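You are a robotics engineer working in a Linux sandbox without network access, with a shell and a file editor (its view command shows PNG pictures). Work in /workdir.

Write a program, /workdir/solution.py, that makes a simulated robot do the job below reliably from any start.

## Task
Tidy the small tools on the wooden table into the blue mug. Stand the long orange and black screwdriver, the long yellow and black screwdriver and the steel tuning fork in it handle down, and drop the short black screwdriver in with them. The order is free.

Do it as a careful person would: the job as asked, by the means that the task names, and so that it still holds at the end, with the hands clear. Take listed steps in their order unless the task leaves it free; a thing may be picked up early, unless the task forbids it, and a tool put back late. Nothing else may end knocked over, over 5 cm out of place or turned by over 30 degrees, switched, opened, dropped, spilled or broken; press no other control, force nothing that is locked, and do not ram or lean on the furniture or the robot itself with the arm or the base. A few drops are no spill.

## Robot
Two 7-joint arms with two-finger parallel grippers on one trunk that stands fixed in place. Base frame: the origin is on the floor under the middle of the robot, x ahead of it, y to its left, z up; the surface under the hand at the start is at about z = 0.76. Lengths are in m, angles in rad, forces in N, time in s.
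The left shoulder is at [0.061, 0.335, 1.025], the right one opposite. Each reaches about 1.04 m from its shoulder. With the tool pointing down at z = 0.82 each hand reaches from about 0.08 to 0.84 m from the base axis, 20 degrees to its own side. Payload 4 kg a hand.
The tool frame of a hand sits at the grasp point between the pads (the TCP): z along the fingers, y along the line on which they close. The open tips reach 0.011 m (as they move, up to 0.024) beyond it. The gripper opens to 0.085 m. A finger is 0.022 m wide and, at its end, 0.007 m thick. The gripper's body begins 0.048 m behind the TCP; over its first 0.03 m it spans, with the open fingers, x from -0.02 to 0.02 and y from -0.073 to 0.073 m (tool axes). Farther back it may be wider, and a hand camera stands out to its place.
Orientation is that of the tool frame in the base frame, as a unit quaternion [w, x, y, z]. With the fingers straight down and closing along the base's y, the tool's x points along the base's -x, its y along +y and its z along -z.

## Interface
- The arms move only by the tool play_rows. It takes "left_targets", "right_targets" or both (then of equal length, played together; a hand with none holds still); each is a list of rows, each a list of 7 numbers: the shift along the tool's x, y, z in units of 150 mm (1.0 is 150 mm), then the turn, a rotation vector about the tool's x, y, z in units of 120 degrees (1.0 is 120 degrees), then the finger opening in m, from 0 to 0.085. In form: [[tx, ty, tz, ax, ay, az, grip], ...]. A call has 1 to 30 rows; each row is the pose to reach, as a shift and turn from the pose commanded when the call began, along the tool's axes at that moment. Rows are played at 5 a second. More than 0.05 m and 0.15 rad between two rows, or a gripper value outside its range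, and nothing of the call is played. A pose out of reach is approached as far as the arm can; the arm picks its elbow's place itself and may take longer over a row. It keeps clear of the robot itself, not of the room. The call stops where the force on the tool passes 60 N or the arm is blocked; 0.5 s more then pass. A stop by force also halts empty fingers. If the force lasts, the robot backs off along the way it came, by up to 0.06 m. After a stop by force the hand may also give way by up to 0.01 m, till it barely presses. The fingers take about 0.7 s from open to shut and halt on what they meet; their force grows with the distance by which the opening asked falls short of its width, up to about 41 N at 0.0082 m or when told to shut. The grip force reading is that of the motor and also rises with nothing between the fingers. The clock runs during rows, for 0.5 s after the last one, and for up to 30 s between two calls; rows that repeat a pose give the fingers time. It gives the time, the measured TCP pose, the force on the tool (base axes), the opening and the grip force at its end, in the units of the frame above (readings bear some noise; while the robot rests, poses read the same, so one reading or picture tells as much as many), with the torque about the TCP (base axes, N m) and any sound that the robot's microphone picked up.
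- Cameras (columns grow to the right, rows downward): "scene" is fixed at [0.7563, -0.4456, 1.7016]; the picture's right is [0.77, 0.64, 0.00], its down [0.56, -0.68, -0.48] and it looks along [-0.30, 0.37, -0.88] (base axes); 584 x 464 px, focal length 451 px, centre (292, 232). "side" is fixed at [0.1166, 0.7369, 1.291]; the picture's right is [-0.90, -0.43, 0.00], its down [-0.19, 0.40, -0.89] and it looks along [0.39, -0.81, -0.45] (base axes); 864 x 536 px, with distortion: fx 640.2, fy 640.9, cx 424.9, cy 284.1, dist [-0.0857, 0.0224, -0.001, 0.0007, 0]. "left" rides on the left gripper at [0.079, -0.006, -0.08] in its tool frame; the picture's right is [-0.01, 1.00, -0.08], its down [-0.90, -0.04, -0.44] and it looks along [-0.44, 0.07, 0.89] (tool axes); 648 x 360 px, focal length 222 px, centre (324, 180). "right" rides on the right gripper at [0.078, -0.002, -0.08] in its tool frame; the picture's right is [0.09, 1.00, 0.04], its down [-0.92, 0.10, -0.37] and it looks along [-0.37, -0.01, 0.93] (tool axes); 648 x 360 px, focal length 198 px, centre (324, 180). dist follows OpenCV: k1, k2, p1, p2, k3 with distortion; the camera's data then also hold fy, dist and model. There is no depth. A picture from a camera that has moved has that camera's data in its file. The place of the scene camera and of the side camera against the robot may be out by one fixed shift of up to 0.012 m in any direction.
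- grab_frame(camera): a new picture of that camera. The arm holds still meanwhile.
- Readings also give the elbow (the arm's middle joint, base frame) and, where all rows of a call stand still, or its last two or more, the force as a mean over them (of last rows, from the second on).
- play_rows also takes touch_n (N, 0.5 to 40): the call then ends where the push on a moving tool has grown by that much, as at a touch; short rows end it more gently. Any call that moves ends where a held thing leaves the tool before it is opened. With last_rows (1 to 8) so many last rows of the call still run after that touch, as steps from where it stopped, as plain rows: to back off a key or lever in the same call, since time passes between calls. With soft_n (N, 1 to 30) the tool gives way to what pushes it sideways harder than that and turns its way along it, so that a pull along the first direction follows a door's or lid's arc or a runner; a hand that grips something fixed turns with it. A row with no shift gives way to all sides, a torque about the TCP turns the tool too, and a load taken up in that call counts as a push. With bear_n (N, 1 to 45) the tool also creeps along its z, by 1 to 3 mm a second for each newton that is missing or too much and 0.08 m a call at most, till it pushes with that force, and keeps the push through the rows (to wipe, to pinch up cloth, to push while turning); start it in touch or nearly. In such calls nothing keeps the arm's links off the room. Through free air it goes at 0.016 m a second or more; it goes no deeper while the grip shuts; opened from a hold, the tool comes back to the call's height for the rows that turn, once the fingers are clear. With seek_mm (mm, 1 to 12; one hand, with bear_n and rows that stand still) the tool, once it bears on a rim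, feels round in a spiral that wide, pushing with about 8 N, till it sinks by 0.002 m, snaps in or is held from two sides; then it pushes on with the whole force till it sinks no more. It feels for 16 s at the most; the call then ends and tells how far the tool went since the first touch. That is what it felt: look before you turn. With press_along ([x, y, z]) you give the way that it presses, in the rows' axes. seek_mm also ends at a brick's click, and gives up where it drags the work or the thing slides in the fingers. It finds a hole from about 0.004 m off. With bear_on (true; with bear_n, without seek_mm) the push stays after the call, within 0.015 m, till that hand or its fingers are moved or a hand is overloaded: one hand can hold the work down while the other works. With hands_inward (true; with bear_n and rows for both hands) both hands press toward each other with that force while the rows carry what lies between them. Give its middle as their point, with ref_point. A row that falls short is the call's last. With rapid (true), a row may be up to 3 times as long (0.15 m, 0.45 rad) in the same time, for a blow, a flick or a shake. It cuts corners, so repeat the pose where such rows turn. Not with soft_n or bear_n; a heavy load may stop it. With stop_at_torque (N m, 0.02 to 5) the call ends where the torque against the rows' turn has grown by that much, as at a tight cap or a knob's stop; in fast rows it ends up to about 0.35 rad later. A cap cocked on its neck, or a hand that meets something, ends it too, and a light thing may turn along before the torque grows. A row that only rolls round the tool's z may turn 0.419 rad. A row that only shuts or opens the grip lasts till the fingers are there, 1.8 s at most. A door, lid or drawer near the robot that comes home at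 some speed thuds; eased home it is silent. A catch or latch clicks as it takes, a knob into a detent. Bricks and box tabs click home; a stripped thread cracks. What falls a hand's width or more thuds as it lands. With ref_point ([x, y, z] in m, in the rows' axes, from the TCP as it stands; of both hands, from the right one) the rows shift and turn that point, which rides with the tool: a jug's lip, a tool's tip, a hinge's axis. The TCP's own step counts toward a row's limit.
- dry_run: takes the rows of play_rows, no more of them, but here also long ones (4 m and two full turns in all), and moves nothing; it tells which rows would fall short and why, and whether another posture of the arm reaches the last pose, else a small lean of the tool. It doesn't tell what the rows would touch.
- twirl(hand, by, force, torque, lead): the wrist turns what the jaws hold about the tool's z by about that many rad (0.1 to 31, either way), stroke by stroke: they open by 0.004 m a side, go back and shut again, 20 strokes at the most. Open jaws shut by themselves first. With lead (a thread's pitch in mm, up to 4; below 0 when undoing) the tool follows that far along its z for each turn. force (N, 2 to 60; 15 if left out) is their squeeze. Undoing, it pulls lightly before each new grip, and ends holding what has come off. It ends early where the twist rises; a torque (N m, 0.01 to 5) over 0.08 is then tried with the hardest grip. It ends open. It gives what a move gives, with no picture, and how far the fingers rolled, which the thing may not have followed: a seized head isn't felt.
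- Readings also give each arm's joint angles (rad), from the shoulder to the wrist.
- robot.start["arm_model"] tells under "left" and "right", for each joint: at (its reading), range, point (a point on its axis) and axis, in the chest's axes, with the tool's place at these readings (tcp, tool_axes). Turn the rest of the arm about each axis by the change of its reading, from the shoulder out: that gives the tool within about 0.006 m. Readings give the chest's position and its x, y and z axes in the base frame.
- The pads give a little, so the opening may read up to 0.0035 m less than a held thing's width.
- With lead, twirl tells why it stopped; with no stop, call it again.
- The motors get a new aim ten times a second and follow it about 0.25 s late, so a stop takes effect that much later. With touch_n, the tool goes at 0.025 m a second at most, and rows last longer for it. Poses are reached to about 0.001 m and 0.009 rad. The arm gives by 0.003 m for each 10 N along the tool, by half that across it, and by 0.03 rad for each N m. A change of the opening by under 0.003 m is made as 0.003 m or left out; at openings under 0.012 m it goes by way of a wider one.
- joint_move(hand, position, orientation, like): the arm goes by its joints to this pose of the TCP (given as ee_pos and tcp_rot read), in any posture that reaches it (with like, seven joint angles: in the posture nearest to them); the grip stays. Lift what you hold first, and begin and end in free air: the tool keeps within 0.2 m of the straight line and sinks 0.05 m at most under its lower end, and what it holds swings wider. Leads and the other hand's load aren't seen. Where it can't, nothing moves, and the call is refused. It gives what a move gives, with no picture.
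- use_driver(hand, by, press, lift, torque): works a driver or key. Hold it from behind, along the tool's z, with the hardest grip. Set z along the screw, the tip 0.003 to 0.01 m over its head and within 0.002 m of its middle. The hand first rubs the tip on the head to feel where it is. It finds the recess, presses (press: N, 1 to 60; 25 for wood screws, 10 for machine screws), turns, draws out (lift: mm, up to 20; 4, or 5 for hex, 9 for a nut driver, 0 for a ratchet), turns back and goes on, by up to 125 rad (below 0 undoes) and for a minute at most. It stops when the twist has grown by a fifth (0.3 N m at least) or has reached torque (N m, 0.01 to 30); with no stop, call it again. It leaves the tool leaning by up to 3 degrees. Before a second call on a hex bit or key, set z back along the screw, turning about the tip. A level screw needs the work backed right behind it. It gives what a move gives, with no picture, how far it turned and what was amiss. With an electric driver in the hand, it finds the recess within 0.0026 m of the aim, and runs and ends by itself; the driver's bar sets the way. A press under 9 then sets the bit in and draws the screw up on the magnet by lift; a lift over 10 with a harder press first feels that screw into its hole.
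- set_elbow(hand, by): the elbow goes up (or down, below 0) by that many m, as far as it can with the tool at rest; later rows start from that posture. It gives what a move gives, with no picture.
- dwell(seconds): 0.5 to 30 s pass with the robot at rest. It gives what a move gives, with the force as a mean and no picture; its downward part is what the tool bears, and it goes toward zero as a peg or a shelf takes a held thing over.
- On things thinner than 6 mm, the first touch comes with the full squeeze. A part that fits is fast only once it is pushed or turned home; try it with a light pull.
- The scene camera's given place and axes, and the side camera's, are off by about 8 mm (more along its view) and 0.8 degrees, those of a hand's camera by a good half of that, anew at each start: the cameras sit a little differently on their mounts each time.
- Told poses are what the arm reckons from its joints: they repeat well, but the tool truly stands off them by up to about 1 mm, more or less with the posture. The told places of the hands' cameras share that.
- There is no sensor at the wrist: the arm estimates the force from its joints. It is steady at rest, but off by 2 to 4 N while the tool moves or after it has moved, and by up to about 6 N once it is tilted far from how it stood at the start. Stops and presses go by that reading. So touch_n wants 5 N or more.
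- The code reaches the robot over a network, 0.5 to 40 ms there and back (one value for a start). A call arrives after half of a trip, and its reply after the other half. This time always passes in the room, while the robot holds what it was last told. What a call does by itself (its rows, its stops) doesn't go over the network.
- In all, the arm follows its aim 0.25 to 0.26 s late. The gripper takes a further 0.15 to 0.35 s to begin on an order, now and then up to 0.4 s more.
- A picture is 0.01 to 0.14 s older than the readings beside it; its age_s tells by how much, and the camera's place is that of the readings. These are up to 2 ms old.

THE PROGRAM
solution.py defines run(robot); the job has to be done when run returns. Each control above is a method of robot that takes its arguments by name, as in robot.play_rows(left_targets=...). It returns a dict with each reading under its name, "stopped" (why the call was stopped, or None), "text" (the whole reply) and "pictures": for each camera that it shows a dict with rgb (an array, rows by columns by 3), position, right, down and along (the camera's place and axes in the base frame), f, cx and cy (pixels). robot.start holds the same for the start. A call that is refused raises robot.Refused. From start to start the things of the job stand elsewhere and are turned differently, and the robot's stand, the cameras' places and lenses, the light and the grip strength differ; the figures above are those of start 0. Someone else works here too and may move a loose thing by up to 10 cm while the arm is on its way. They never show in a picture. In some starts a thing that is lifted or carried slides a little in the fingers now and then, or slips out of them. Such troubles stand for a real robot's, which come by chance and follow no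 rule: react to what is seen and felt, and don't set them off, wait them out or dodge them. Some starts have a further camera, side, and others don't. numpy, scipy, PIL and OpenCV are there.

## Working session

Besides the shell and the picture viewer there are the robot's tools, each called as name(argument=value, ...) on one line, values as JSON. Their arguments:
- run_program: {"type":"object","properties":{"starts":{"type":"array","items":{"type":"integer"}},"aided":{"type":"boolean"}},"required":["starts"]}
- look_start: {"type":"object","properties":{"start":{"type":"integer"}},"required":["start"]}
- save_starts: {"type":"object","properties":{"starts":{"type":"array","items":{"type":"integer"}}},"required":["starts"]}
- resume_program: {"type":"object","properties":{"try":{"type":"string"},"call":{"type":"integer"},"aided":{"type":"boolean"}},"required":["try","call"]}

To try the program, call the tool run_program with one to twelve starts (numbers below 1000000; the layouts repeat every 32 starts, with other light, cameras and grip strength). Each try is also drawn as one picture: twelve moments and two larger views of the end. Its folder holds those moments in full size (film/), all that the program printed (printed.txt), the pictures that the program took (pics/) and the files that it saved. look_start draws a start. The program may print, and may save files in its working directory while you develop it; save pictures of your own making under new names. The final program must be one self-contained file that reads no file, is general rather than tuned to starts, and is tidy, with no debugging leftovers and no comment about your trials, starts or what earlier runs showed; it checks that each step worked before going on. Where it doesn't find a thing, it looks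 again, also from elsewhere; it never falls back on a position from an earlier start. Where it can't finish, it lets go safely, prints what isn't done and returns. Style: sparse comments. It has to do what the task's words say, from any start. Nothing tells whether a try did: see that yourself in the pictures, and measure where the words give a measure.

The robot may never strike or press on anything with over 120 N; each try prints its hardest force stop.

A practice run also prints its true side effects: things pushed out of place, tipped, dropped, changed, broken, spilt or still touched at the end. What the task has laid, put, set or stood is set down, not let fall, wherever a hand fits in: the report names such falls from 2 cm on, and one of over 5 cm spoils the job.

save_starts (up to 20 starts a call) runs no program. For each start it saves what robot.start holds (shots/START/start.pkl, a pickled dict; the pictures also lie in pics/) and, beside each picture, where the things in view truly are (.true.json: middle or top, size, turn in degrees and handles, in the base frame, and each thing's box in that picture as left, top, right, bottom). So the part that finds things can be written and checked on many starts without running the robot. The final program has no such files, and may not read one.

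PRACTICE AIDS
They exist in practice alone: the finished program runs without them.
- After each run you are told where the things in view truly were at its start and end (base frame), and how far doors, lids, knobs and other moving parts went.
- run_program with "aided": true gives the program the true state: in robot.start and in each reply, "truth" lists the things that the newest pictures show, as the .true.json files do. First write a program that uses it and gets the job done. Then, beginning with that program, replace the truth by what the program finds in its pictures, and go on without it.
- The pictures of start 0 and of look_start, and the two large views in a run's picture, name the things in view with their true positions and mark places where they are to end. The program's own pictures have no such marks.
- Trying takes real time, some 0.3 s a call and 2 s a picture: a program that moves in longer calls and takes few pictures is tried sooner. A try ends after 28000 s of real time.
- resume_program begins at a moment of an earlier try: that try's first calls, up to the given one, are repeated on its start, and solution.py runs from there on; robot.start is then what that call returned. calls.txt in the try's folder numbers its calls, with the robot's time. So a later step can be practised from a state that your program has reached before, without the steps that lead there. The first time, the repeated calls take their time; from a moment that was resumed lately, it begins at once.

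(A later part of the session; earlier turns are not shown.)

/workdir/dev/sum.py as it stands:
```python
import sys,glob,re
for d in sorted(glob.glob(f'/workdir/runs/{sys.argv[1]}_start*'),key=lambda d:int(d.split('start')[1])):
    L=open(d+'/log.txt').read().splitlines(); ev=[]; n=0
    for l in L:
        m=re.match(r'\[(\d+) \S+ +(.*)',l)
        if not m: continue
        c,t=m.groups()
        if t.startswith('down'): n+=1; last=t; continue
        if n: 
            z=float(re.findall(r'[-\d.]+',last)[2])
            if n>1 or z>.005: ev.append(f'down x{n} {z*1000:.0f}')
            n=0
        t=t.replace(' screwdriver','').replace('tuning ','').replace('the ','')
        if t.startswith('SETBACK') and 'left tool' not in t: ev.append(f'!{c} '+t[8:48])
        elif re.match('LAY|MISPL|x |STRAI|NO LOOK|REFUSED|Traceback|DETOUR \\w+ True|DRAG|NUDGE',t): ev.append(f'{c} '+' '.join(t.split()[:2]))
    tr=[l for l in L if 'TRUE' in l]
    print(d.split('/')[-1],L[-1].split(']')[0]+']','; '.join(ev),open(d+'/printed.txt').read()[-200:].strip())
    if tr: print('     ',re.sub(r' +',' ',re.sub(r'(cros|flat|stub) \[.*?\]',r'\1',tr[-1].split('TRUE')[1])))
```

```bash
cd /workdir && python3 dev/sum.py 047; for s in 38; do grep -vE "lying|held|route|mug q" runs/047_start$s/log.txt | cut -c1-230 | sed -n 1,110p; done
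```

```text
047_start38 [488 883s] 50 x kind; down x7 35; !101 orange does not go into mug; !111 mug is not where it was; down x7 13; !146 mug is not where it was; 146 STRAIGHTEN orange; 162 LAY orange; !169 orange had to be laid down again; 169 STRAIGHTEN fork; !181 fork has moved in mug; 181 STRAIGHTEN fork; !191 fork has moved in mug; 191 STRAIGHTEN fork; !201 fork has moved in mug; down x7 39; !281 yellow does not go into mug; 283 LAY yellow; !290 yellow had to be laid down again; 290 STRAIGHTEN orange; down x2 32; 355 STRAIGHTEN yellow; !406 there is no room for short; 408 LAY short; !416 short had to be laid down again; 416 STRAIGHTEN yellow; 475 NUDGE 0.03229954614421083 Not done: the short screwdriver is not down in the mug (it sits too high).
       mug [-22. -13. 0.] 0 | cros [ 5 21 109] 91 | flat [ 29 -18 139] 65 | tuni [13 -9 61] 60 | stub [-21 11 85] 84
047_start53 [459 839s] !28 fork is not where it was; !48 fork slipped out of fingers; !71 fork slipped out of fingers; !92 fork slipped out of fingers; 126 x kind; !154 orange slipped out of fingers; 172 LAY orange; !178 orange had to be laid down again; 193 LAY orange; !199 orange had to be laid down again; down x2 -3; 240 STRAIGHTEN orange; !260 orange slipped out of fingers; 260 STRAIGHTEN fork; !284 mug is not where it was; 284 STRAIGHTEN fork; 305 STRAIGHTEN fork; !315 fork has moved in mug; 318 STRAIGHTEN orange; 358 LAY yellow; !360 yellow slipped out of fingers; down x2 4; 445 NUDGE 0.01302136635431817 
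       mug [ 4. 15. 0.] 0 | cros [ 3 17 109] 92 | flat [ 11 -18 114] 79 | tuni [22 -9 64] 107 | stub [-24 4 67] 72
047_start59 [450 834s] 48 x kind; 99 STRAIGHTEN orange; 119 LAY orange; !127 orange had to be laid down again; 127 STRAIGHTEN fork; 144 STRAIGHTEN fork; !155 fork has moved in mug; 155 STRAIGHTEN fork; !166 fork has moved in mug; !181 orange slipped out of fingers; 241 REFUSED joint_move; 246 NO LOOKOUT; !249 there is no room for yellow; 249 LAY yellow; !257 yellow had to be laid down again; 257 STRAIGHTEN orange; down x7 4; !339 mug is not where it was; 339 STRAIGHTEN yellow; 361 STRAIGHTEN yellow; !397 short slipped out of fingers; down x7 -2; 445 NUDGE 0.023391295376072548 Not done: the short screwdriver is not down in the mug (it sits too high).
       mug [ 3. 14. 0.] 0 | cros [-11 18 108] 93 | flat [ 17 -11 114] 84 | tuni [-26 -5 68] 82 | stub [-14 -14 78] 84
047_start202 [555 1390s] 49 x kind; !71 orange is not where it was; down x7 30; !126 orange is not where it was put; 126 STRAIGHTEN fork; 146 STRAIGHTEN fork; 163 STRAIGHTEN fork; !247 orange was not found; !317 orange was not found; !391 orange was not found; down x7 83; !437 yellow does not go into mug; down x7 82; !466 yellow does not go into mug; down x2 88; !485 yellow does not go into mug; 488 LAY yellow; !497 yellow had to be laid down again; down x2 -1; 538 NUDGE 0.01747317597492882 Not done: the yellow screwdriver is not down in the mug (the yellow screwdriver had to be laid down again).
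       mug [-20. 3. 0.] 0 | cros [ 15 17 106] 72 | tuni [18 -2 64] 68 | stub [-25 -3 71] 77
047_start323 [455 874s] !32 fork slipped out of fingers; 67 x kind; down x7 34; !130 mug is not where it was; 130 STRAIGHTEN orange; 150 LAY orange; !158 orange had to be laid down again; 158 STRAIGHTEN fork; 180 LAY fork; !183 fork slipped out of fingers; 208 LAY fork; !214 fork had to be laid down again; !369 short slipped out of fingers; !391 short slipped out of fingers; 407 LAY short; !413 short had to be laid down again 
       mug [-15. -7. 0.] 0 | cros [ 2 18 109] 93 | flat [ 13 -17 115] 82 | tuni [27 -1 68] 82 | stub [-22 -1 60] 80
047_start454 [322 574s] !33 fork slipped out of fingers; 67 x kind; down x2 -1; 114 STRAIGHTEN orange; 135 STRAIGHTEN orange; 149 LAY orange; !152 orange slipped out of fingers; 152 STRAIGHTEN fork; 168 STRAIGHTEN fork; !198 orange is not where it was; 309 NUDGE 0.014946621990696634 
       mug [-8. 4. 0.] 0 | cros [ 3 15 109] 93 | flat [ 10 -21 114] 80 | tuni [23 -8 67] 77 | stub [-23 4 69] 80
[16 14s]   candidates orange screwdriver [(0.78, 2.4, 0.32, True, -0.0)]
[16 14s]   candidates yellow screwdriver [(0.79, 2.6, 0.32, True, -0.0)]
[16 14s]   candidates short screwdriver [(0.79, 3.4, 0.61, True, 0.0), (0.27, 3.4, 0.31, True, 0.0), (0.4, 3.4, 0.23, True, 0.01)]
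[16 14s]   candidates tuning fork [(0.68, 2.2, 0.7, True, -0.0), (0.48, 2.2, 0.38, True, -0.0), (0.68, 2.2, 0.3, True, -0.0), (0.48, 2.2, 0.26, True, -0.0)]
[16 14s] ways [216.8038  67.3867  64.1827  66.706  216.8038 165.191    4.8756   4.5468   5.0172   5.1714   4.9034   4.3364   4.5134]
[16 14s] survey: table 0.7658 way 75.0 mug [0.5732 0.1709 0.7658]
[16 14s] PICK tuning fork right 1.96 [-1.  0.  0.]
[29 70s] touch [-0.0003 -0.001  -0.0018] [2.1, -0.1, 2.3]
[32 73s] width 0.0199
[34 76s] PUT tuning fork
[50 105s] down [0.0011 0.0005 0.0024] [3.4, -0.5, 4.3] 0.0199
[50 105s] x kind 1
[51 107s]   TRUE mug [0. 0. 0.] 0 | tuni [ 3 -1 69] 79
[58 114s]   TRUE mug [0. 0. 0.] 0 | tuni [ 3 -1 59] 55
[58 114s] #9 standing tuning q 0.72 seen 0.85 d [21 -6 -5] [ -3 -23 -18] ERR [-0.5  0.5  1. ] AT [[-20, 6, 22], [20, -7, 83]]
[58 114s] PICK orange screwdriver right 0.92 [-0.9848  0.     -0.1736]
[59 119s]   DETOUR right False
[72 138s] width 0.0059
[74 142s] PUT orange screwdriver
[83 156s] #15 standing tuning q 0.75 seen 0.38 d [-1 -3  0] [-3  0 -5] ERR [0.1 0.7 1. ] AT [[-19, 8, 22], [19, -9, 83]]
[89 163s] down [-0.0001 -0.0002  0.0628] [3.9, -1.3, 1.8] 0.0059
[90 165s] down [0.0002 0.0007 0.0421] [4.4, -1.0, 5.1] 0.0059
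[92 167s] down [-0.0005 -0.0018  0.0403] [6.0, -0.4, 3.7] 0.0059
[94 170s] down [0.     0.0013 0.039 ] [3.7, -1.7, 1.9] 0.0059
[96 172s] down [-0.0018  0.0012  0.0376] [4.0, -0.3, 2.8] 0.0059
[98 174s] down [ 0.0016 -0.0011  0.038 ] [3.3, -1.0, 1.3] 0.0059
[100 176s] down [-0.0009 -0.0035  0.0351] [4.3, -0.8, 2.9] 0.0059
[101 179s] SETBACK the orange screwdriver does not go into the mug
[101 179s] PUT orange screwdriver
[111 189s] #21 standing tuning q 0.78 seen 0.41 d [0 0 0] [0 0 1] ERR [-0.9  2.   1. ] AT [[-19, 8, 22], [19, -8, 83]]
[111 189s] SETBACK the mug is not where it was
[111 189s] PUT orange screwdriver
[118 200s] #24 standing tuning q 0.66 seen 0.38 d [0 2 0] [2 0 3] ERR [-1.3  1.6  1. ] AT [[-20, 7, 22], [20, -7, 83]]
[124 209s] down [-0.0007 -0.0001  0.0429] [2.9, -2.1, 2.3] 0.0059
[125 210s] down [-0.0005  0.0006  0.0366] [3.3, 0.0, 3.5] 0.0059
[127 212s] down [ 0.0001 -0.0013  0.0359] [4.2, -1.2, 5.3] 0.0059
[129 214s] down [0.0003 0.0016 0.0336] [3.6, -1.6, 3.0] 0.0059
[131 217s] down [-0.0016  0.0015  0.0334] [6.2, 0.9, 2.5] 0.0059
[133 219s] down [ 0.0019 -0.0009  0.0274] [3.5, -1.4, 3.6] 0.0059
[135 222s] down [-0.0012 -0.0034  0.0129] [5.3, -0.1, 4.5] 0.0059
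[136 223s]   TRUE mug [-16. -13.   0.] 0 | cros [-14  10  70] [-15  10 126] 90 | tuni [  3 -13  61] 59
[143 229s]   TRUE mug [-16. -13.   0.] 0 | cros [-15  10  53] [-16  15 109] 90 | tuni [  5 -15  61] 62
[146 229s] #29 standing orange q 0.69 seen 0.88 d [  2   7 -15] [ 2 -5  0] H [ 1 -1 47] AT [[-17, 8, 21], [-13, 13, 95]]
[146 229s] #30 standing tuning q 0.63 seen 0.69 d [-10   8   3] [1 5 2] ERR [-3.1  5.1 -1.4] AT [[-13, -3, 20], [22, -14, 84]]
[146 229s] SETBACK the mug is not where it was
[146 229s] STRAIGHTEN orange screwdriver True
[153 240s]   TRUE mug [-16. -13.   0.] 0 | cros [-15  10  53] [-16  15 109] 90 | tuni [  5 -15  61] 62
[153 240s] #32 standing orange q 0.58 seen 1.09 d [1 0 1] [0 0 0] H [ 0 -1 47] AT [[-17, 7, 22], [-12, 13, 96]]
[153 240s] #33 standing tuning q 0.62 seen 0.81 d [-2  2  1] [  1   2 -11] ERR [-1.9  5.1 -0.2] AT [[-11, -6, 20], [23, -15, 86]]
[156 247s] width 0.0059 [0.0001 0.0003 0.    ]
[160 253s]   TRUE mug [-16. -13.   0.] 0 | cros [-16   9 164] [-16  14 221] 90 | tuni [  5 -15  61] 62
[160 253s] #35 standing tuning q 0.58 seen 0.46 d [ 16 -13  -3] [-6 -7  2] ERR [-12.3   2.7  -1. ] AT [[-18, 10, 22], [19, -10, 83]]
[162 257s] LAY orange screwdriver [0.42   0.1001 0.7774]
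[169 286s] SETBACK the orange screwdriver had to be laid down again
[169 286s] STRAIGHTEN tuning fork True
[181 315s]   TRUE mug [-16. -13.   0.] 0 | tuni [  5 -15  61] 62
[181 315s] #37 standing tuning q 0.78 seen 1.19 d [-22  27  12] [  8  15 -12] ERR [ 7.8 -0.5  2.6] AT [[-11, -21, 21], [17, -23, 90]]
[181 315s] SETBACK the tuning fork has moved in the mug
[181 315s] STRAIGHTEN tuning fork False
[191 337s]   TRUE mug [-16. -13.   0.] 0 | tuni [  5 -15  61] 62
[191 337s] #39 standing tuning q 0.48 seen 1.07 d [ 30 -26  -1] [-12 -16   4] ERR [-11.2   1.7  -1. ] AT [[-17, 13, 22], [17, -13, 83]]
[191 337s] SETBACK the tuning fork has moved in the mug
[191 337s] STRAIGHTEN tuning fork True
[201 360s]   TRUE mug [-16. -13.   0.] 0 | tuni [  5 -15  61] 62
[201 360s] #41 standing tuning q 0.82 seen 1.20 d [-30  24  17] [10 20  1] ERR [8.2 0.  3.5] AT [[-6, -22, 21], [15, -22, 92]]
[201 360s] SETBACK the tuning fork has moved in the mug
[201 360s]   leeway orange screwdriver [12]
[201 360s] PICK orange screwdriver right 1.26 [-0.9698 -0.171  -0.1736]
[215 387s] width 0.0059
[217 390s]   leeway orange screwdriver [12]
[217 390s] PUT orange screwdriver
[225 402s] #47 standing tuning q 0.58 seen 0.45 d [-6 -2  3] [ 1  3 -1] ERR [9.3 5.1 4.7] AT [[0, -24, 22], [20, -21, 93]]
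[225 402s]   leeway orange screwdriver [13]
[229 405s]   leeway orange screwdriver [14]
[232 414s] down [-0.0001  0.0003 -0.0017] [4.0, -1.4, 4.1] 0.0059
[233 415s]   TRUE mug [-21. -12.   0.] 0 | cros [ 8 16 53] [  4  18 109] 92 | tuni [  5 -13  61] 60
[240 422s]   TRUE mug [-21. -11.   0.] 0 | cros [ 6 14 52] [  2  14 109] 93 | tuni [  4 -13  61] 60
[240 422s] #51 standing orange q 0.60 seen 1.01 d [0 6 0] [3 0 0] H [ 1 -3 46] AT [[7, 9, 22], [8, 15, 96]]
[240 422s] #52 standing tuning q 0.53 seen 0.71 d [ 3  4 -2] [  3   1 -13] ERR [13.1 -0.5  3.4] AT [[-5, -30, 21], [16, -24, 91]]
[240 422s]   leeway yellow screwdriver [4, -6]
[240 422s] PICK yellow screwdriver right 0.81 [-0.9848  0.     -0.1736]
[253 445s] width 0.0059
[255 448s]   leeway yellow screwdriver [4, -6]
[255 448s] PUT yellow screwdriver
[263 459s] #58 standing orange q 0.71 seen 0.59 d [-1 -4 -1] [-4  0  0] H [ 1 -1 46] AT [[7, 13, 21], [7, 14, 95]]
[263 459s] #59 standing tuning q 0.51 seen 0.36 d [-2 -6  2] [-1  1  3] ERR [12.   5.1  3.7] AT [[0, -27, 21], [20, -21, 92]]
[263 459s]   leeway yellow screwdriver [4, -3]
[267 462s]   leeway yellow screwdriver [4, -3]
[269 466s] down [-0.0002 -0.0002  0.0894] [3.2, -1.6, 0.6] 0.0059
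[270 469s] down [-0.0002 -0.0007  0.0493] [4.1, -1.8, 2.0] 0.0059
[272 471s] down [-0.0003 -0.0012  0.0472] [3.3, 0.8, 2.2] 0.0059
[274 473s] down [0.0006 0.0013 0.0499] [2.9, -1.5, 1.1] 0.0059
[276 475s] down [-0.0024 -0.0001  0.0426] [3.1, -0.9, 1.6] 0.0059
[278 477s] down [0.0015 0.0003 0.043 ] [1.6, 0.1, 4.1] 0.0059
[280 479s] down [-0.001  -0.0037  0.0393] [2.0, 0.4, 3.5] 0.0059
[281 482s] SETBACK the yellow screwdriver does not go into the mug
[281 482s]   leeway yellow screwdriver [4, -3]
[283 487s] LAY yellow screwdriver [0.6201 0.0201 0.7772]
[290 513s] SETBACK the yellow screwdriver had to be laid down again
[290 513s]   leeway yellow screwdriver [4, -3]
[290 513s] STRAIGHTEN orange screwdriver False
[294 526s]   DETOUR left False
[304 544s]   TRUE mug [-20. -14.   0.] 0 | cros [ 8 16 52] [  4  18 109] 93 | tuni [  7 -10  60] 58
[304 544s] #63 standing orange q 0.65 seen 1.18 d [1 2 1] [2 0 0] H [ 1 -1 45] AT [[8, 13, 22], [8, 17, 96]]
[304 544s] #64 standing tuning q 0.60 seen 0.83 d [3 3 0] [ 2  0 -2] ERR [11.1  2.8  4.9] AT [[-1, -25, 21], [20, -17, 92]]
[307 552s] width 0.0059 [-0.0001 -0.      0.0002]
[308 552s]   TRUE mug [-23. -11.   0.] 0 | cros [ 7 15 53] [  3  17 110] 92 | tuni [  7 -11  61] 59
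[315 559s]   TRUE mug [-23. -11.   0.] 0 | cros [ 7 15 52] [  2  17 109] 93 | tuni [  7 -11  60] 59
[315 559s] #66 standing orange q 0.61 seen 0.99 d [-3  1 -2] [0 2 0] H [ 1 -1 45] AT [[8, 13, 22], [7, 17, 96]]
[315 559s] #67 standing tuning q 0.65 seen 0.73 d [ 5 -7  1] [-1 -1 -4] ERR [8.4 2.6 5.2] AT [[-1, -21, 21], [20, -16, 92]]
```

```bash
cd /workdir && grep -vE "lying|held|route|mug q|candidates|leeway" runs/047_start202/log.txt | cut -c1-200 | sed -n '8,70p' | grep -v " down "; echo; grep -vE "lying|held|route|mug q|candidates|leeway" runs/047_start59/log.txt | cut -c1-200 | sed -n '8,52p' | grep -v " down "
```

```text
[49 99s] x kind 1
[50 102s]   TRUE mug [0. 0. 0.] 0 | tuni [ 4  0 69] 80
[57 110s]   TRUE mug [0. 0. 0.] 0 | tuni [ 4  1 58] 55
[57 110s] #9 standing tuning q 0.80 seen 0.91 d [21  2 -2] [  3 -24  -2] ERR [ 1.8 -0.5  0.4] AT [[-21, 0, 22], [21, 0, 83]]
[57 110s] PICK orange screwdriver left 1.04 [-0.9848  0.     -0.1736]
[71 138s] SETBACK the orange screwdriver is not where it was
[74 138s] #12 search orange q 0.78 seen 1.12 d [0 0 0] [0 0 0] H [ 0  1 47]
[74 138s] PICK orange screwdriver left 1.01 [-0.9848  0.     -0.1736]
[85 154s] width 0.006
[87 158s] PUT orange screwdriver
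[98 178s] #18 standing tuning q 0.88 seen 0.38 d [0 0 0] [1 0 2] ERR [1.1 0.3 0.4] AT [[-21, 0, 22], [21, 0, 83]]
[116 200s]   TRUE mug [-20.   2.   0.] 0 | cros [-17   2  86] [-13   4 142] 85 | tuni [ 5  1 58] 55
[123 207s]   TRUE mug [-20.   2.   0.] 0 | cros [-1  8 77] [ 27  25 123] 60 | tuni [ 7  0 59] 57
[126 207s] #23 standing orange q 0.10 seen 1.44 d [-7  4 -4] [0 3 0] H [-16  -2  43] AT [[-15, 5, 50], [-21, 8, 124]]
[126 207s] SETBACK the orange screwdriver is not where it was put
[126 207s] STRAIGHTEN tuning fork True
[137 238s]   TRUE mug [-20.   2.   0.] 0 | cros [-1  8 77] [ 27  25 123] 60 | tuni [ 7  0 59] 57
[137 238s] #25 standing tuning q 0.62 seen 1.37 d [ 0 -4  0] [-4  0 -6] ERR [-2.5 -0.5 -0.6] AT [[-21, 2, 22], [21, -2, 83]]
[139 242s] width 0.03 [-0.0137 -0.0036  0.0452]
[139 242s]   TRUE mug [-19.   3.  -2.] 1 | cros [-1  8 80] [ 28  24 125] 59 | tuni [ 7 -1 62] 56
[146 249s]   TRUE mug [-20.   2.   0.] 0 | cros [ 0  8 77] [ 28  24 123] 60 | tuni [ 8  0 59] 57
[146 249s] #27 standing tuning q 0.63 seen 1.03 d [-1 -1  0] [-1  0 -4] ERR [-2.2 -0.3 -0.6] AT [[-21, 3, 22], [21, -3, 83]]
[146 249s] STRAIGHTEN tuning fork True
[154 272s]   TRUE mug [-20.   2.   0.] 0 | cros [ 0  8 77] [ 28  24 123] 60 | tuni [ 8  0 59] 57
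[154 272s] #29 standing tuning q 0.68 seen 1.38 d [0 1 0] [1 0 1] ERR [-2.4 -0.6 -0.6] AT [[-21, 2, 22], [21, -2, 83]]
[156 275s] width 0.0293 [-0.0149 -0.0021  0.0471]
[156 275s]   TRUE mug [-20.   2.  -1.] 0 | cros [ 0  9 78] [ 29  24 124] 59 | tuni [ 9 -1 61] 57
[163 281s]   TRUE mug [-20.   2.   0.] 0 | cros [ 0  8 77] [ 29  24 123] 60 | tuni [ 9 -1 60] 57
[163 281s] #31 standing tuning q 0.60 seen 1.03 d [-2 -3  1] [-1  0 -2] ERR [-2.   1.3 -1.6] AT [[-21, 3, 22], [21, -3, 83]]
[163 281s] STRAIGHTEN tuning fork True
[171 304s]   TRUE mug [-20.   2.   0.] 0 | cros [ 0  8 77] [ 29  24 123] 60 | tuni [ 9 -1 60] 57
[171 304s] #33 standing tuning q 0.71 seen 1.38 d [ 1  3 -1] [1 0 2] ERR [-2.7 -0.5 -1.6] AT [[-21, 2, 22], [21, -2, 83]]
[173 308s] width 0.0293 [-0.0141 -0.002   0.0458]
[173 308s]   TRUE mug [-19.   3.  -2.] 2 | cros [ 0  8 80] [ 31  24 125] 57 | tuni [ 9 -1 62] 56
[180 314s]   TRUE mug [-20.   2.   0.] 0 | cros [ 0  8 77] [ 29  24 123] 59 | tuni [ 9 -1 60] 58
[180 314s] #35 standing tuning q 0.65 seen 1.03 d [-1 -2 -1] [-1  0 -1] ERR [-3.7  0.1 -1.6] AT [[-21, 3, 22], [21, -3, 83]]
[183 314s] #36 search orange q 0.41 seen 1.48 d [0 0 0] [0 0 0] H [-8 20 73]
[189 337s] #37 search orange q 0.50 seen 2.33 d [0 0 0] [0 0 0] H [-5  0 48]
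[193 349s] #38 search orange q 0.52 seen 2.39 d [0 0 0] [0 0 0] H [-2  3 48]
[197 369s] #39 search orange q 0.46 seen 2.89 d [0 0 0] [0 0 0] H [-5  4 50]
[202 394s] #40 search orange q 0.48 seen 3.14 d [0 0 0] [0 0 0] H [-3  0 48]
[209 419s] #41 search orange q 0.44 seen 0.39 d [0 0 0] [0 0 0] H [  50   20 -321]
[216 454s] #42 search orange q 0.51 seen 1.75 d [0 0 0] [0 0 0] H [-7  3 50]
[224 492s] #43 search orange q 0.51 seen 0.46 d [0 0 0] [0 0 0] H [105  29 463]
[232 520s] #44 search orange q 0.37 seen 0.67 d [0 0 0] [0 0 0] H [  75 -413  187]
[232 520s]   DETOUR left False
[237 538s] #45 search orange q 0.40 seen 0.93 d [0 0 0] [0 0 0] H [  84 -226  551]
[244 569s] #46 search orange q 0.39 seen 0.94 d [0 0 0] [0 0 0] H [  84 -227  551]
[247 580s] #47 search orange q 0.42 seen 0.76 d [0 0 0] [0 0 0] H [  91 -221  552]
[247 580s] SETBACK the orange screwdriver was not found
[250 580s] #48 search orange q 0.67 seen 0.30 d [0 0 0] [0 0 0] H [-4  8 53]
[257 611s] #49 search orange q 0.43 seen 0.96 d [0 0 0] [0 0 0] H [-9 -6 67]
[260 621s] #50 search orange q 0.50 seen 0.41 d [0 0 0] [0 0 0] H [ 86 205 415]
[265 639s] #51 search orange q 0.53 seen 2.69 d [0 0 0] [0 0 0] H [-3  3 49]
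[269 654s] #52 search orange q 0.47 seen 2.91 d [0 0 0] [0 0 0] H [-4  4 49]
[273 671s] #53 search orange q 0.46 seen 0.64 d [0 0 0] [0 0 0] H [ 57 253 -32]

[49 104s]   TRUE mug [0. 0. 0.] 0 | tuni [ 0 -4 67] 90
[56 111s]   TRUE mug [0. 0. 0.] 0 | tuni [-10 -10  66] 90
[56 111s] #9 standing tuning q 0.76 seen 0.91 d [-4  5  0] [ -5  11 -21] ERR [ 4.4 -0.4 -1.8] AT [[1, -2, 21], [-13, -19, 92]]
[56 111s] PICK orange screwdriver left 0.99 [-0.9848  0.     -0.1736]
[59 123s]   DETOUR left False
[72 141s] width 0.006
[74 144s] PUT orange screwdriver
[84 161s] #15 standing tuning q 0.75 seen 0.53 d [ 1 -3 -1] [-1  0  0] ERR [ 3.3  1.9 -2.1] AT [[1, 2, 21], [-13, -17, 91]]
[92 173s]   TRUE mug [-1.  1.  0.] 0 | cros [ 7 16 52] [  4  18 109] 92 | tuni [-11 -13  66] 90
[99 179s]   TRUE mug [-1.  1.  0.] 0 | cros [ 6 16 52] [  3  20 108] 93 | tuni [-11 -13  66] 90
[99 179s] #19 standing orange q 0.72 seen 1.24 d [ 1  4 -1] [2 0 0] H [ 0 -1 48] AT [[4, 14, 20], [5, 20, 94]]
[99 179s] #20 standing tuning q 0.70 seen 0.92 d [-2  6  2] [3 1 0] ERR [ 4.7  0.3 -1.7] AT [[1, -4, 21], [-13, -20, 92]]
[99 179s] STRAIGHTEN orange screwdriver True
[109 202s]   TRUE mug [-1.  1.  0.] 0 | cros [ 6 16 52] [  3  20 108] 93 | tuni [-11 -13  66] 90
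[109 202s] #22 standing orange q 0.66 seen 1.37 d [-1 -1  0] [0 0 0] H [ 0 -1 48] AT [[5, 15, 20], [5, 20, 94]]
[109 202s] #23 standing tuning q 0.67 seen 1.08 d [5 2 3] [  2  -2 -11] ERR [ 1.7 -1.1  0.7] AT [[-5, -5, 23], [-16, -19, 95]]
[112 209s] width 0.006 [-0.0002 -0.0001 -0.0003]
[116 215s]   TRUE mug [-1.  1.  0.] 0 | cros [  6  13 145] [  2  17 201] 93 | tuni [ -9 -15  67] 90
[116 215s] #25 standing tuning q 0.60 seen 0.66 d [ 2 -2 -1] [ 0 -1 23] ERR [-0.8  2.5 -0.5] AT [[-5, -2, 23], [-14, -17, 95]]
[119 226s] LAY orange screwdriver [0.4601 0.0601 0.7657]
[127 252s] STRAIGHTEN tuning fork False
[134 272s]   TRUE mug [-1.  1.  0.] 0 | tuni [ -9 -15  67] 90
[134 272s] #27 standing tuning q 0.65 seen 1.06 d [-8  2  0] [  0   4 -12] ERR [ 3.9  2.3 -0.4] AT [[3, -6, 23], [-11, -20, 95]]
[137 278s] width 0.006 [-0.0001  0.0004  0.0003]
[137 278s]   TRUE mug [-1.  1.  0.] 0 | tuni [ -6 -15  67] 79
[144 285s]   TRUE mug [-1.  1.  0.] 0 | tuni [ -6 -18  66] 75
[144 285s] #29 standing tuning q 0.66 seen 0.83 d [3 6 0] [-2  0 53] ERR [ 2.1 -3.7 -1.4] AT [[0, -12, 21], [-13, -28, 92]]
[144 285s] STRAIGHTEN tuning fork False
[155 306s]   TRUE mug [-1.  1.  0.] 0 | tuni [ -6 -18  66] 75
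[155 306s] #31 standing tuning q 0.69 seen 1.46 d [-35 -13  -7] [ -28   -7 -169] ERR [-1.7 14.9 -6.7] AT [[10, 19, 22], [-10, -19, 83]]
[155 306s] SETBACK the tuning fork has moved in the mug
[155 306s] STRAIGHTEN tuning fork True
[158 321s]   DETOUR left False
[166 344s]   TRUE mug [-1.  1.  0.] 0 | tuni [ -6 -18  66] 75
[166 344s] #33 standing tuning q 0.55 seen 1.36 d [-20 -29  12] [-4 18 20] ERR [20.3  8.7 -0.2] AT [[27, -10, 23], [9, -26, 93]]
[166 344s] SETBACK the tuning fork has moved in the mug
[166 344s] PICK orange screwdriver left 1.01 [-0.9397  0.     -0.342 ]
[168 356s]   DETOUR left False
[180 371s] width 0.006
[181 372s] SETBACK the orange screwdriver slipped out of the fingers
[184 372s] #37 search orange q 0.66 seen 0.78 d [0 0 0] [0 0 0] H [ 1  0 47]
[184 372s] PICK orange screwdriver left 1.37 [-0.8829  0.     -0.4695]
[195 388s] width 0.006
```

```bash
cd /workdir && sed -n 115,135p runs/045_start454/calls.txt | cut -c1-260; cat dev/x_peek.py; cat dev/t_push.py; python3 dev/t_push.py 029 046 047 | cut -c1-200
```

```text
115 202.8 s joint_move
116 204.9 s joint_move
117 206.1 s joint_move
118 208.1 s joint_move
119 210.0 s joint_move
120 210.0 s grab_frame
121 210.1 s grab_frame
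122 210.2 s grab_frame
123 212.7 s play_rows
124 215.8 s play_rows
125 217.1 s play_rows
126 218.1 s play_rows
127 219.4 s play_rows
128 220.7 s play_rows
129 223.2 s play_rows
130 225.0 s play_rows
131 225.0 s grab_frame
132 225.1 s grab_frame
133 225.2 s grab_frame
134 228.8 s joint_move
135 230.7 s joint_move

def _run(robot):
    s=robot.start; note(s['text'][:900])
    for k in 'mug','tuning fork': note({a:b for a,b in DEV['truth'].get(k,{}).items() if a in('centre','tilt','yaw','foot_top_z')})
    for c in 'left','right': robot.grab_frame(camera=c)
    for k in 'mug','tuning fork': note({a:b for a,b in DEV['truth'].get(k,{}).items() if a in('centre','tilt','yaw','foot_top_z')})
import re,glob,sys
for f in sorted(sum((glob.glob(f'/workdir/runs/{a}*/log.txt') for a in sys.argv[1:]),[])):
    L=open(f).read().split('\n'); o=''; err=''; way=re.search(r'way (\S+)',open(f).read()); k=0
    for l in L:
        if 'mug mug' in l and 'ERR' in l: err=l.split('ERR')[1]
        m=re.search(r'TRUE mug \[(.*?)\] (\d+)',l)
        if m:
            k+=1; v=[int(float(x)) for x in m[1].split()]
            if k in(3,5): o+=' | err(%+.0f %+.0f) (%d,%d) tilt %s'%(*map(float,err.strip(' []').split()[:2]),v[0],v[1],m[2])
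            if k in(4,6): o+=' ->(%d,%d)'%(v[0],v[1])
            last=l
    if o: s=re.search(r'stub \[.*?\] \[(.*?)\]',last); print(f.split('/')[3],way[1],o,'stub z',s and s[1].split()[-1])
029_start52 -15.0  | err(+0 +1) (0,0) tilt 0 ->(0,1) | err(+1 +0) (2,3) tilt 1 ->(2,3) stub z 55
029_start53 15.0  | err(-0 -0) (-1,0) tilt 0 ->(-1,1) | err(-0 -1) (-1,0) tilt 0 ->(-1,0) stub z 64
029_start54 15.0  | err(+0 +0) (0,2) tilt 0 ->(0,3) | err(+3 -0) (0,3) tilt 0 ->(0,3) stub z 58
029_start55 15.0  | err(+1 +0) (-1,2) tilt 0 ->(-1,3) | err(+1 -0) (-1,3) tilt 0 ->(-1,3) stub z 56
029_start56 45.0  | err(-1 +5) (-1,5) tilt 0 ->(-1,5) | err(-2 -1) (-2,7) tilt 0 ->(-2,7) stub z 70
029_start57 -30.0  | err(-1 +2) (2,0) tilt 0 ->(2,0) | err(+2 +2) (3,3) tilt 0 ->(3,3) stub z 62
029_start58 15.0  | err(+0 -0) (1,3) tilt 0 ->(1,3) | err(-1 +1) (-1,4) tilt 0 ->(-1,4) stub z 75
029_start59 30.0  | err(+1 +1) (0,2) tilt 0 ->(0,2) | err(+3 -1) (1,0) tilt 1 ->(0,0) stub z 58
029_start60 0.0  | err(+0 -2) (1,1) tilt 0 ->(1,2) | err(+0 -0) (1,2) tilt 0 ->(1,2) stub z 55
029_start61 30.0  | err(+1 +0) (0,0) tilt 0 ->(0,0) | err(-0 -1) (-1,-2) tilt 0 ->(-1,-2) stub z 55
029_start62 30.0  | err(+0 -2) (-1,2) tilt 0 ->(-3,2) | err(+1 -1) (-3,2) tilt 1 ->(-3,2) stub z 74
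029_start63 0.0  | err(-1 +1) (3,3) tilt 1 ->(3,3) | err(+1 -1) (5,5) tilt 3 ->(3,5) stub z 56
046_start407 15.0  | err(-0 -1) (0,1) tilt 0 ->(0,2) | err(+2 -1) (0,2) tilt 0 ->(0,2) stub z 56
046_start454 75.0  | err(-2 +1) (-5,2) tilt 1 ->(-5,1) | err(-0 +0) (-7,5) tilt 4 ->(-4,3) stub z 65
047_start202 15.0  | err(+0 +1) (-20,2) tilt 0 ->(-20,2) | err(+3 +0) (-20,2) tilt 0 ->(-19,3) stub z 71
047_start323 75.0  | err(-0 +1) (-10,-8) tilt 0 ->(-10,-9) | err(+1 +1) (-10,-9) tilt 0 ->(-10,-9) stub z 60
047_start38 75.0  | err(-0 +1) (-16,-13) tilt 0 ->(-16,-13) | err(+1 +1) (-16,-13) tilt 0 ->(-16,-13) stub z 85
047_start454 75.0  | err(-2 +2) (-4,2) tilt 0 ->(-4,2) | err(-1 +0) (-4,2) tilt 0 ->(-4,2) stub z 69
047_start53 15.0  | err(-1 -1) (0,1) tilt 0 ->(1,2) | err(-1 -0) (1,2) tilt 0 ->(1,2) stub z 67
047_start59 30.0  | err(+1 +0) (-1,1) tilt 0 ->(-1,1) | err(+2 -1) (-1,1) tilt 0 ->(-1,1) stub z 78
```

```bash
cd /workdir && sed -n 85,134p runs/045_start454/calls.txt | tr '\n' ';' ; ls runs/045_start454/pics | sed -n 1,200p | grep png | tr '\n' ' ' | cut -c1-1500; ls runs | tail -22 | tr '\n' ' '
```

```text
85 154.5 s play_rows;86 154.5 s grab_frame;87 155.5 s play_rows;88 157.8 s play_rows;89 157.8 s grab_frame;90 159.4 s play_rows;91 160.5 s play_rows;92 163.8 s play_rows;93 167.4 s joint_move;94 170.8 s joint_move;95 174.1 s joint_move;96 176.7 s joint_move;97 179.1 s joint_move;98 179.1 s grab_frame;99 179.2 s grab_frame;100 179.3 s grab_frame;101 181.5 s play_rows;102 181.5 s grab_frame;103 181.6 s grab_frame;104 181.7 s grab_frame;105 182.9 s play_rows;106 190.2 s play_rows;107 191.1 s play_rows;108 193.4 s play_rows;109 194.5 s play_rows;110 197.0 s play_rows;111 198.3 s play_rows;112 198.3 s grab_frame;113 198.4 s grab_frame;114 198.5 s grab_frame;115 202.8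 s joint_move;116 204.9 s joint_move;117 206.1 s joint_move;118 208.1 s joint_move;119 210.0 s joint_move;120 210.0 s grab_frame;121 210.1 s grab_frame;122 210.2 s grab_frame;123 212.7 s play_rows;124 215.8 s play_rows;125 217.1 s play_rows;126 218.1 s play_rows;127 219.4 s play_rows;128 220.7 s play_rows;129 223.2 s play_rows;130 225.0 s play_rows;131 225.0 s grab_frame;132 225.1 s grab_frame;133 225.2 s grab_frame;134 228.8 s joint_move;000_left.png 000_right.png 000_scene.png 000_side.png 002_left.png 003_right.png 004_scene.png 006_left.png 007_right.png 010_left.png 011_right.png 013_left.png 014_right.png 017_left.png 018_right.png 027_right.png 028_scene.png 032_right.png 036_right.png 044_left.png 045_right.png 046_scene.png 050_right.png 051_scene.png 054_right.png 059_right.png 073_left.png 074_right.png 075_scene.png 077_left.png 078_right.png 079_scene.png 089_left.png 090_right.png 091_scene.png 098_right.png 099_scene.png 102_right.png 106_right.png 117_left.png 118_right.png 119_scene.png 121_left.png 122_right.png 123_scene.png 132_left.png 133_right.png 134_scene.png 141_left.png 142_right.png 143_scene.png 153_left.png 154_right.png 155_scene.png 161_right.png 162_scene.png 165_right.png 168_right.png 178_left.png 179_right.png 180_scene.png 199_left.png 200_right.png 201_scene.png 209_left.png 210_right.png 211_scene.png 218_right.png 219_scene.png 222_right.png 225_right.png 238_right.png 239_scene.png 242_right.png 245_right.png 249_left.png 250_right.png 251_scene.png 254_right.png 255_scene.png 258_right.png 261_right.png 273_left.png 274_right.png 275_scene.png 277_left.png 278_right.png 279_scene.png 290_left.png 291_right.png 292_scene.png 307_left.png 308_right.png 309_scene.png 318_left.png 319_right.png 320_scene.png 330_left.png 331_right.png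 332_scene.png 
044_start207 044_start208 045_start404 045_start405 045_start406 045_start407 045_start448 045_start449 045_start450 045_start451 045_start452 045_start453 045_start454 045_start455 046_start407 046_start454 047_start202 047_start323 047_start38 047_start454 047_start53 047_start59 
```

```bash
cd /workdir && cat > solution.py <<'E'
def run(robot):
    T={}
    for c in 'left','right','scene':
        t=robot.grab_frame(camera=c).get('truth') or []
        for x in (t['things'] if isinstance(t,dict) else t): T[x['name']]=x
    for k in 'mug','tuning fork','cross screwdriver': print(k,{a:b for a,b in T.get(k,{}).items() if a in('centre','tilt','yaw','foot_top_z')})
    print(robot.start['stopped'], robot.start['right_contact_force'])
E
```

```text
(no output)
```

resume_program(try="045_start454", call=106, aided=true)

```text
start 454: the program ran to its end; ended at 190 s after 3 calls; force stops 0; side effects: unit screwdriver is still touched; picture: runs/048_start454/film.png
truly, at the start (base frame, m): cross screwdriver middle [0.308, 0.162, 0.781], turned -45.0 degrees; mug middle [0.573, 0.188, 0.813], turned 90.0 degrees; flat screwdriver middle [0.67, -0.16, 0.781], turned -163.0 degrees; tuning fork middle [0.362, -0.026, 0.768], turned -127.0 degrees; stubby screwdriver middle [0.486, -0.138, 0.782], turned 102.0 degrees; trumpet middle [0.382, 0.54, 0.823], turned -66.0 degrees; kitchen scale middle [0.424, -0.331, 0.774], turned -66.0 degrees
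truly, at the end (base frame, m): cross screwdriver middle [0.553, 0.178, 0.875], turned -145.0 degrees; mug middle [0.571, 0.189, 0.813], turned 90.0 degrees; flat screwdriver middle [0.67, -0.16, 0.781], turned -163.0 degrees; tuning fork middle [0.577, 0.198, 0.833], turned 73.0 degrees; stubby screwdriver middle [0.486, -0.138, 0.782], turned 102.0 degrees; trumpet middle [0.382, 0.54, 0.823], turned -66.0 degrees; trumpet third valve middle [0.435, 0.558, 0.789], slid to -0.0 (shut 0.0, open 0.015); trumpet second valve middle [0.425, 0.581, 0.788], slid to -0.0 (shut 0.0, open 0.015); trumpet first valve middle [0.414, 0.604, 0.788], slid to -0.0 (shut 0.0, open 0.015)
truly, parts that move: kitchen scale tare button slides from 0 (shut) to 2 (open) mm: -0 at the start, -0 to -0 on the way, -0 at the end; trumpet third valve slides from 0 (shut) to 15 (open) mm: -0 at the start, -0 to -0 on the way, -0 at the end; trumpet second valve slides from 0 (shut) to 15 (open) mm: -0 at the start, -0 to -0 on the way, -0 at the end; trumpet first valve slides from 0 (shut) to 15 (open) mm: -0 at the start, -0 to -0 on the way, -0 at the end; trumpet case lid turns from 0 (shut) to 92 (open) degrees: -0 at the start, -0 to -0 on the way, -0 at the end
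mug {'centre': [0.571, 0.189, 0.813], 'yaw': 90.0, 'tilt': 0, 'foot_top_z': [0.765, 0.86]}
tuning fork {'centre': [0.577, 0.198, 0.833], 'yaw': 74.0, 'tilt': 81, 'foot_top_z': [0.772, 0.894]}
cross screwdriver {'centre': [0.553, 0.178, 0.875], 'yaw': -145.0, 'tilt': 92, 'foot_top_z': [0.772, 0.978]}
None [2.6, -2.3, -4.7]
```

resume_program(try="045_start454", call=107, aided=true)

```text
start 454: the program ran to its end; ended at 190 s after 3 calls; force stops 0; side effects: unit screwdriver is still touched; picture: runs/049_start454/film.png
truly, at the start (base frame, m): cross screwdriver middle [0.308, 0.162, 0.781], turned -45.0 degrees; mug middle [0.573, 0.188, 0.813], turned 90.0 degrees; flat screwdriver middle [0.67, -0.16, 0.781], turned -163.0 degrees; tuning fork middle [0.362, -0.026, 0.768], turned -127.0 degrees; stubby screwdriver middle [0.486, -0.138, 0.782], turned 102.0 degrees; trumpet middle [0.382, 0.54, 0.823], turned -66.0 degrees; kitchen scale middle [0.424, -0.331, 0.774], turned -66.0 degrees
truly, at the end (base frame, m): cross screwdriver middle [0.551, 0.18, 0.876], turned -151.0 degrees; mug middle [0.569, 0.19, 0.813], turned 89.0 degrees; flat screwdriver middle [0.67, -0.16, 0.781], turned -163.0 degrees; tuning fork middle [0.575, 0.198, 0.833], turned 73.0 degrees; stubby screwdriver middle [0.486, -0.138, 0.782], turned 102.0 degrees; trumpet middle [0.382, 0.54, 0.823], turned -66.0 degrees; trumpet third valve middle [0.435, 0.558, 0.789], slid to -0.0 (shut 0.0, open 0.015); trumpet second valve middle [0.425, 0.581, 0.788], slid to -0.0 (shut 0.0, open 0.015); trumpet first valve middle [0.414, 0.604, 0.788], slid to -0.0 (shut 0.0, open 0.015)
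truly, parts that move: trumpet third valve slides from 0 (shut) to 15 (open) mm: -0 at the start, -0 to -0 on the way, -0 at the end; trumpet second valve slides from 0 (shut) to 15 (open) mm: -0 at the start, -0 to -0 on the way, -0 at the end; trumpet first valve slides from 0 (shut) to 15 (open) mm: -0 at the start, -0 to -0 on the way, -0 at the end
mug {'centre': [0.569, 0.19, 0.813], 'yaw': 89.0, 'tilt': 0, 'foot_top_z': [0.765, 0.86]}
tuning fork {'centre': [0.575, 0.198, 0.833], 'yaw': 73.0, 'tilt': 81, 'foot_top_z': [0.772, 0.894]}
cross screwdriver {'centre': [0.551, 0.18, 0.876], 'yaw': -151.0, 'tilt': 92, 'foot_top_z': [0.773, 0.979]}
None [2.8, -1.7, -4.6]
```

resume_program(try="045_start454", call=109, aided=true)

```text
start 454: the program ran to its end; ended at 193 s after 3 calls; force stops 0; side effects: the hand isn't clear of unit screwdriver; picture: runs/050_start454/film.png
truly, at the start (base frame, m): cross screwdriver middle [0.308, 0.162, 0.781], turned -45.0 degrees; mug middle [0.573, 0.188, 0.813], turned 90.0 degrees; flat screwdriver middle [0.67, -0.16, 0.781], turned -163.0 degrees; tuning fork middle [0.362, -0.026, 0.768], turned -127.0 degrees; stubby screwdriver middle [0.486, -0.138, 0.782], turned 102.0 degrees; trumpet middle [0.382, 0.54, 0.823], turned -66.0 degrees; kitchen scale middle [0.424, -0.331, 0.774], turned -66.0 degrees
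truly, at the end (base frame, m): cross screwdriver middle [0.554, 0.177, 0.874], turned -111.0 degrees; mug middle [0.569, 0.19, 0.813], turned 89.0 degrees; flat screwdriver middle [0.67, -0.16, 0.781], turned -163.0 degrees; tuning fork middle [0.575, 0.198, 0.833], turned 73.0 degrees; stubby screwdriver middle [0.486, -0.138, 0.782], turned 102.0 degrees; trumpet middle [0.382, 0.54, 0.823], turned -66.0 degrees; trumpet third valve middle [0.435, 0.558, 0.789], slid to -0.0 (shut 0.0, open 0.015); trumpet second valve middle [0.425, 0.581, 0.788], slid to -0.0 (shut 0.0, open 0.015); trumpet first valve middle [0.414, 0.604, 0.788], slid to -0.0 (shut 0.0, open 0.015)
truly, parts that move: trumpet third valve slides from 0 (shut) to 15 (open) mm: -0 at the start, -0 to -0 on the way, -0 at the end; trumpet second valve slides from 0 (shut) to 15 (open) mm: -0 at the start, -0 to -0 on the way, -0 at the end; trumpet first valve slides from 0 (shut) to 15 (open) mm: -0 at the start, -0 to -0 on the way, -0 at the end
mug {'centre': [0.569, 0.19, 0.813], 'yaw': 89.0, 'tilt': 0, 'foot_top_z': [0.765, 0.86]}
tuning fork {'centre': [0.575, 0.198, 0.833], 'yaw': 73.0, 'tilt': 81, 'foot_top_z': [0.772, 0.894]}
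cross screwdriver {'centre': [0.554, 0.177, 0.874], 'yaw': -109.0, 'tilt': 93, 'foot_top_z': [0.771, 0.976]}
None [1.9, -1.3, -4.4]
```

resume_program(try="045_start454", call=110, aided=true)

```text
start 454: the program ran to its end; ended at 195 s after 3 calls; force stops 0; side effects: none; picture: runs/051_start454/film.png
truly, at the start (base frame, m): cross screwdriver middle [0.308, 0.162, 0.781], turned -45.0 degrees; mug middle [0.573, 0.188, 0.813], turned 90.0 degrees; flat screwdriver middle [0.67, -0.16, 0.781], turned -163.0 degrees; tuning fork middle [0.362, -0.026, 0.768], turned -127.0 degrees; stubby screwdriver middle [0.486, -0.138, 0.782], turned 102.0 degrees; trumpet middle [0.382, 0.54, 0.823], turned -66.0 degrees; kitchen scale middle [0.424, -0.331, 0.774], turned -66.0 degrees
truly, at the end (base frame, m): cross screwdriver middle [0.555, 0.177, 0.874], turned -102.0 degrees; mug middle [0.569, 0.19, 0.813], turned 89.0 degrees; flat screwdriver middle [0.67, -0.16, 0.781], turned -163.0 degrees; tuning fork middle [0.575, 0.198, 0.833], turned 73.0 degrees; stubby screwdriver middle [0.486, -0.138, 0.782], turned 102.0 degrees; trumpet middle [0.382, 0.54, 0.823], turned -66.0 degrees
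truly, parts that move: trumpet third valve slides from 0 (shut) to 15 (open) mm: -0 at the start, -0 to -0 on the way, -0 at the end; trumpet second valve slides from 0 (shut) to 15 (open) mm: -0 at the start, -0 to -0 on the way, -0 at the end; trumpet first valve slides from 0 (shut) to 15 (open) mm: -0 at the start, -0 to -0 on the way, -0 at the end
mug {'centre': [0.569, 0.19, 0.813], 'yaw': 89.0, 'tilt': 0, 'foot_top_z': [0.765, 0.86]}
tuning fork {'centre': [0.575, 0.198, 0.833], 'yaw': 73.0, 'tilt': 81, 'foot_top_z': [0.772, 0.894]}
cross screwdriver {'centre': [0.555, 0.177, 0.874], 'yaw': -103.0, 'tilt': 93, 'foot_top_z': [0.771, 0.976]}
None [1.5, -1.8, -4.7]
```

resume_program(try="045_start454", call=111, aided=true)

```text
start 454: the program ran to its end; ended at 197 s after 3 calls; force stops 0; side effects: none; picture: runs/052_start454/film.png
truly, at the start (base frame, m): cross screwdriver middle [0.308, 0.162, 0.781], turned -45.0 degrees; mug middle [0.573, 0.188, 0.813], turned 90.0 degrees; flat screwdriver middle [0.67, -0.16, 0.781], turned -163.0 degrees; tuning fork middle [0.362, -0.026, 0.768], turned -127.0 degrees; stubby screwdriver middle [0.486, -0.138, 0.782], turned 102.0 degrees; trumpet middle [0.382, 0.54, 0.823], turned -66.0 degrees; kitchen scale middle [0.424, -0.331, 0.774], turned -66.0 degrees
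truly, at the end (base frame, m): cross screwdriver middle [0.554, 0.177, 0.874], turned -108.0 degrees; mug middle [0.569, 0.19, 0.813], turned 89.0 degrees; flat screwdriver middle [0.67, -0.16, 0.781], turned -163.0 degrees; tuning fork middle [0.575, 0.198, 0.833], turned 73.0 degrees; stubby screwdriver middle [0.486, -0.138, 0.782], turned 102.0 degrees; trumpet middle [0.382, 0.54, 0.823], turned -66.0 degrees
truly, parts that move: trumpet third valve slides from 0 (shut) to 15 (open) mm: -0 at the start, -0 to -0 on the way, -0 at the end; trumpet second valve slides from 0 (shut) to 15 (open) mm: -0 at the start, -0 to -0 on the way, -0 at the end; trumpet first valve slides from 0 (shut) to 15 (open) mm: -0 at the start, -0 to -0 on the way, -0 at the end
mug {'centre': [0.569, 0.19, 0.813], 'yaw': 89.0, 'tilt': 0, 'foot_top_z': [0.765, 0.86]}
tuning fork {'centre': [0.575, 0.198, 0.833], 'yaw': 73.0, 'tilt': 81, 'foot_top_z': [0.772, 0.894]}
cross screwdriver {'centre': [0.554, 0.177, 0.874], 'yaw': -109.0, 'tilt': 93, 'foot_top_z': [0.771, 0.976]}
None [0.8, -1.5, -2.7]
```

```bash
cd /workdir && python3 dev/mugfilm.py 045_start454 "[0.572,0.17,0.85]" 85 160 340
```

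```text
12
```

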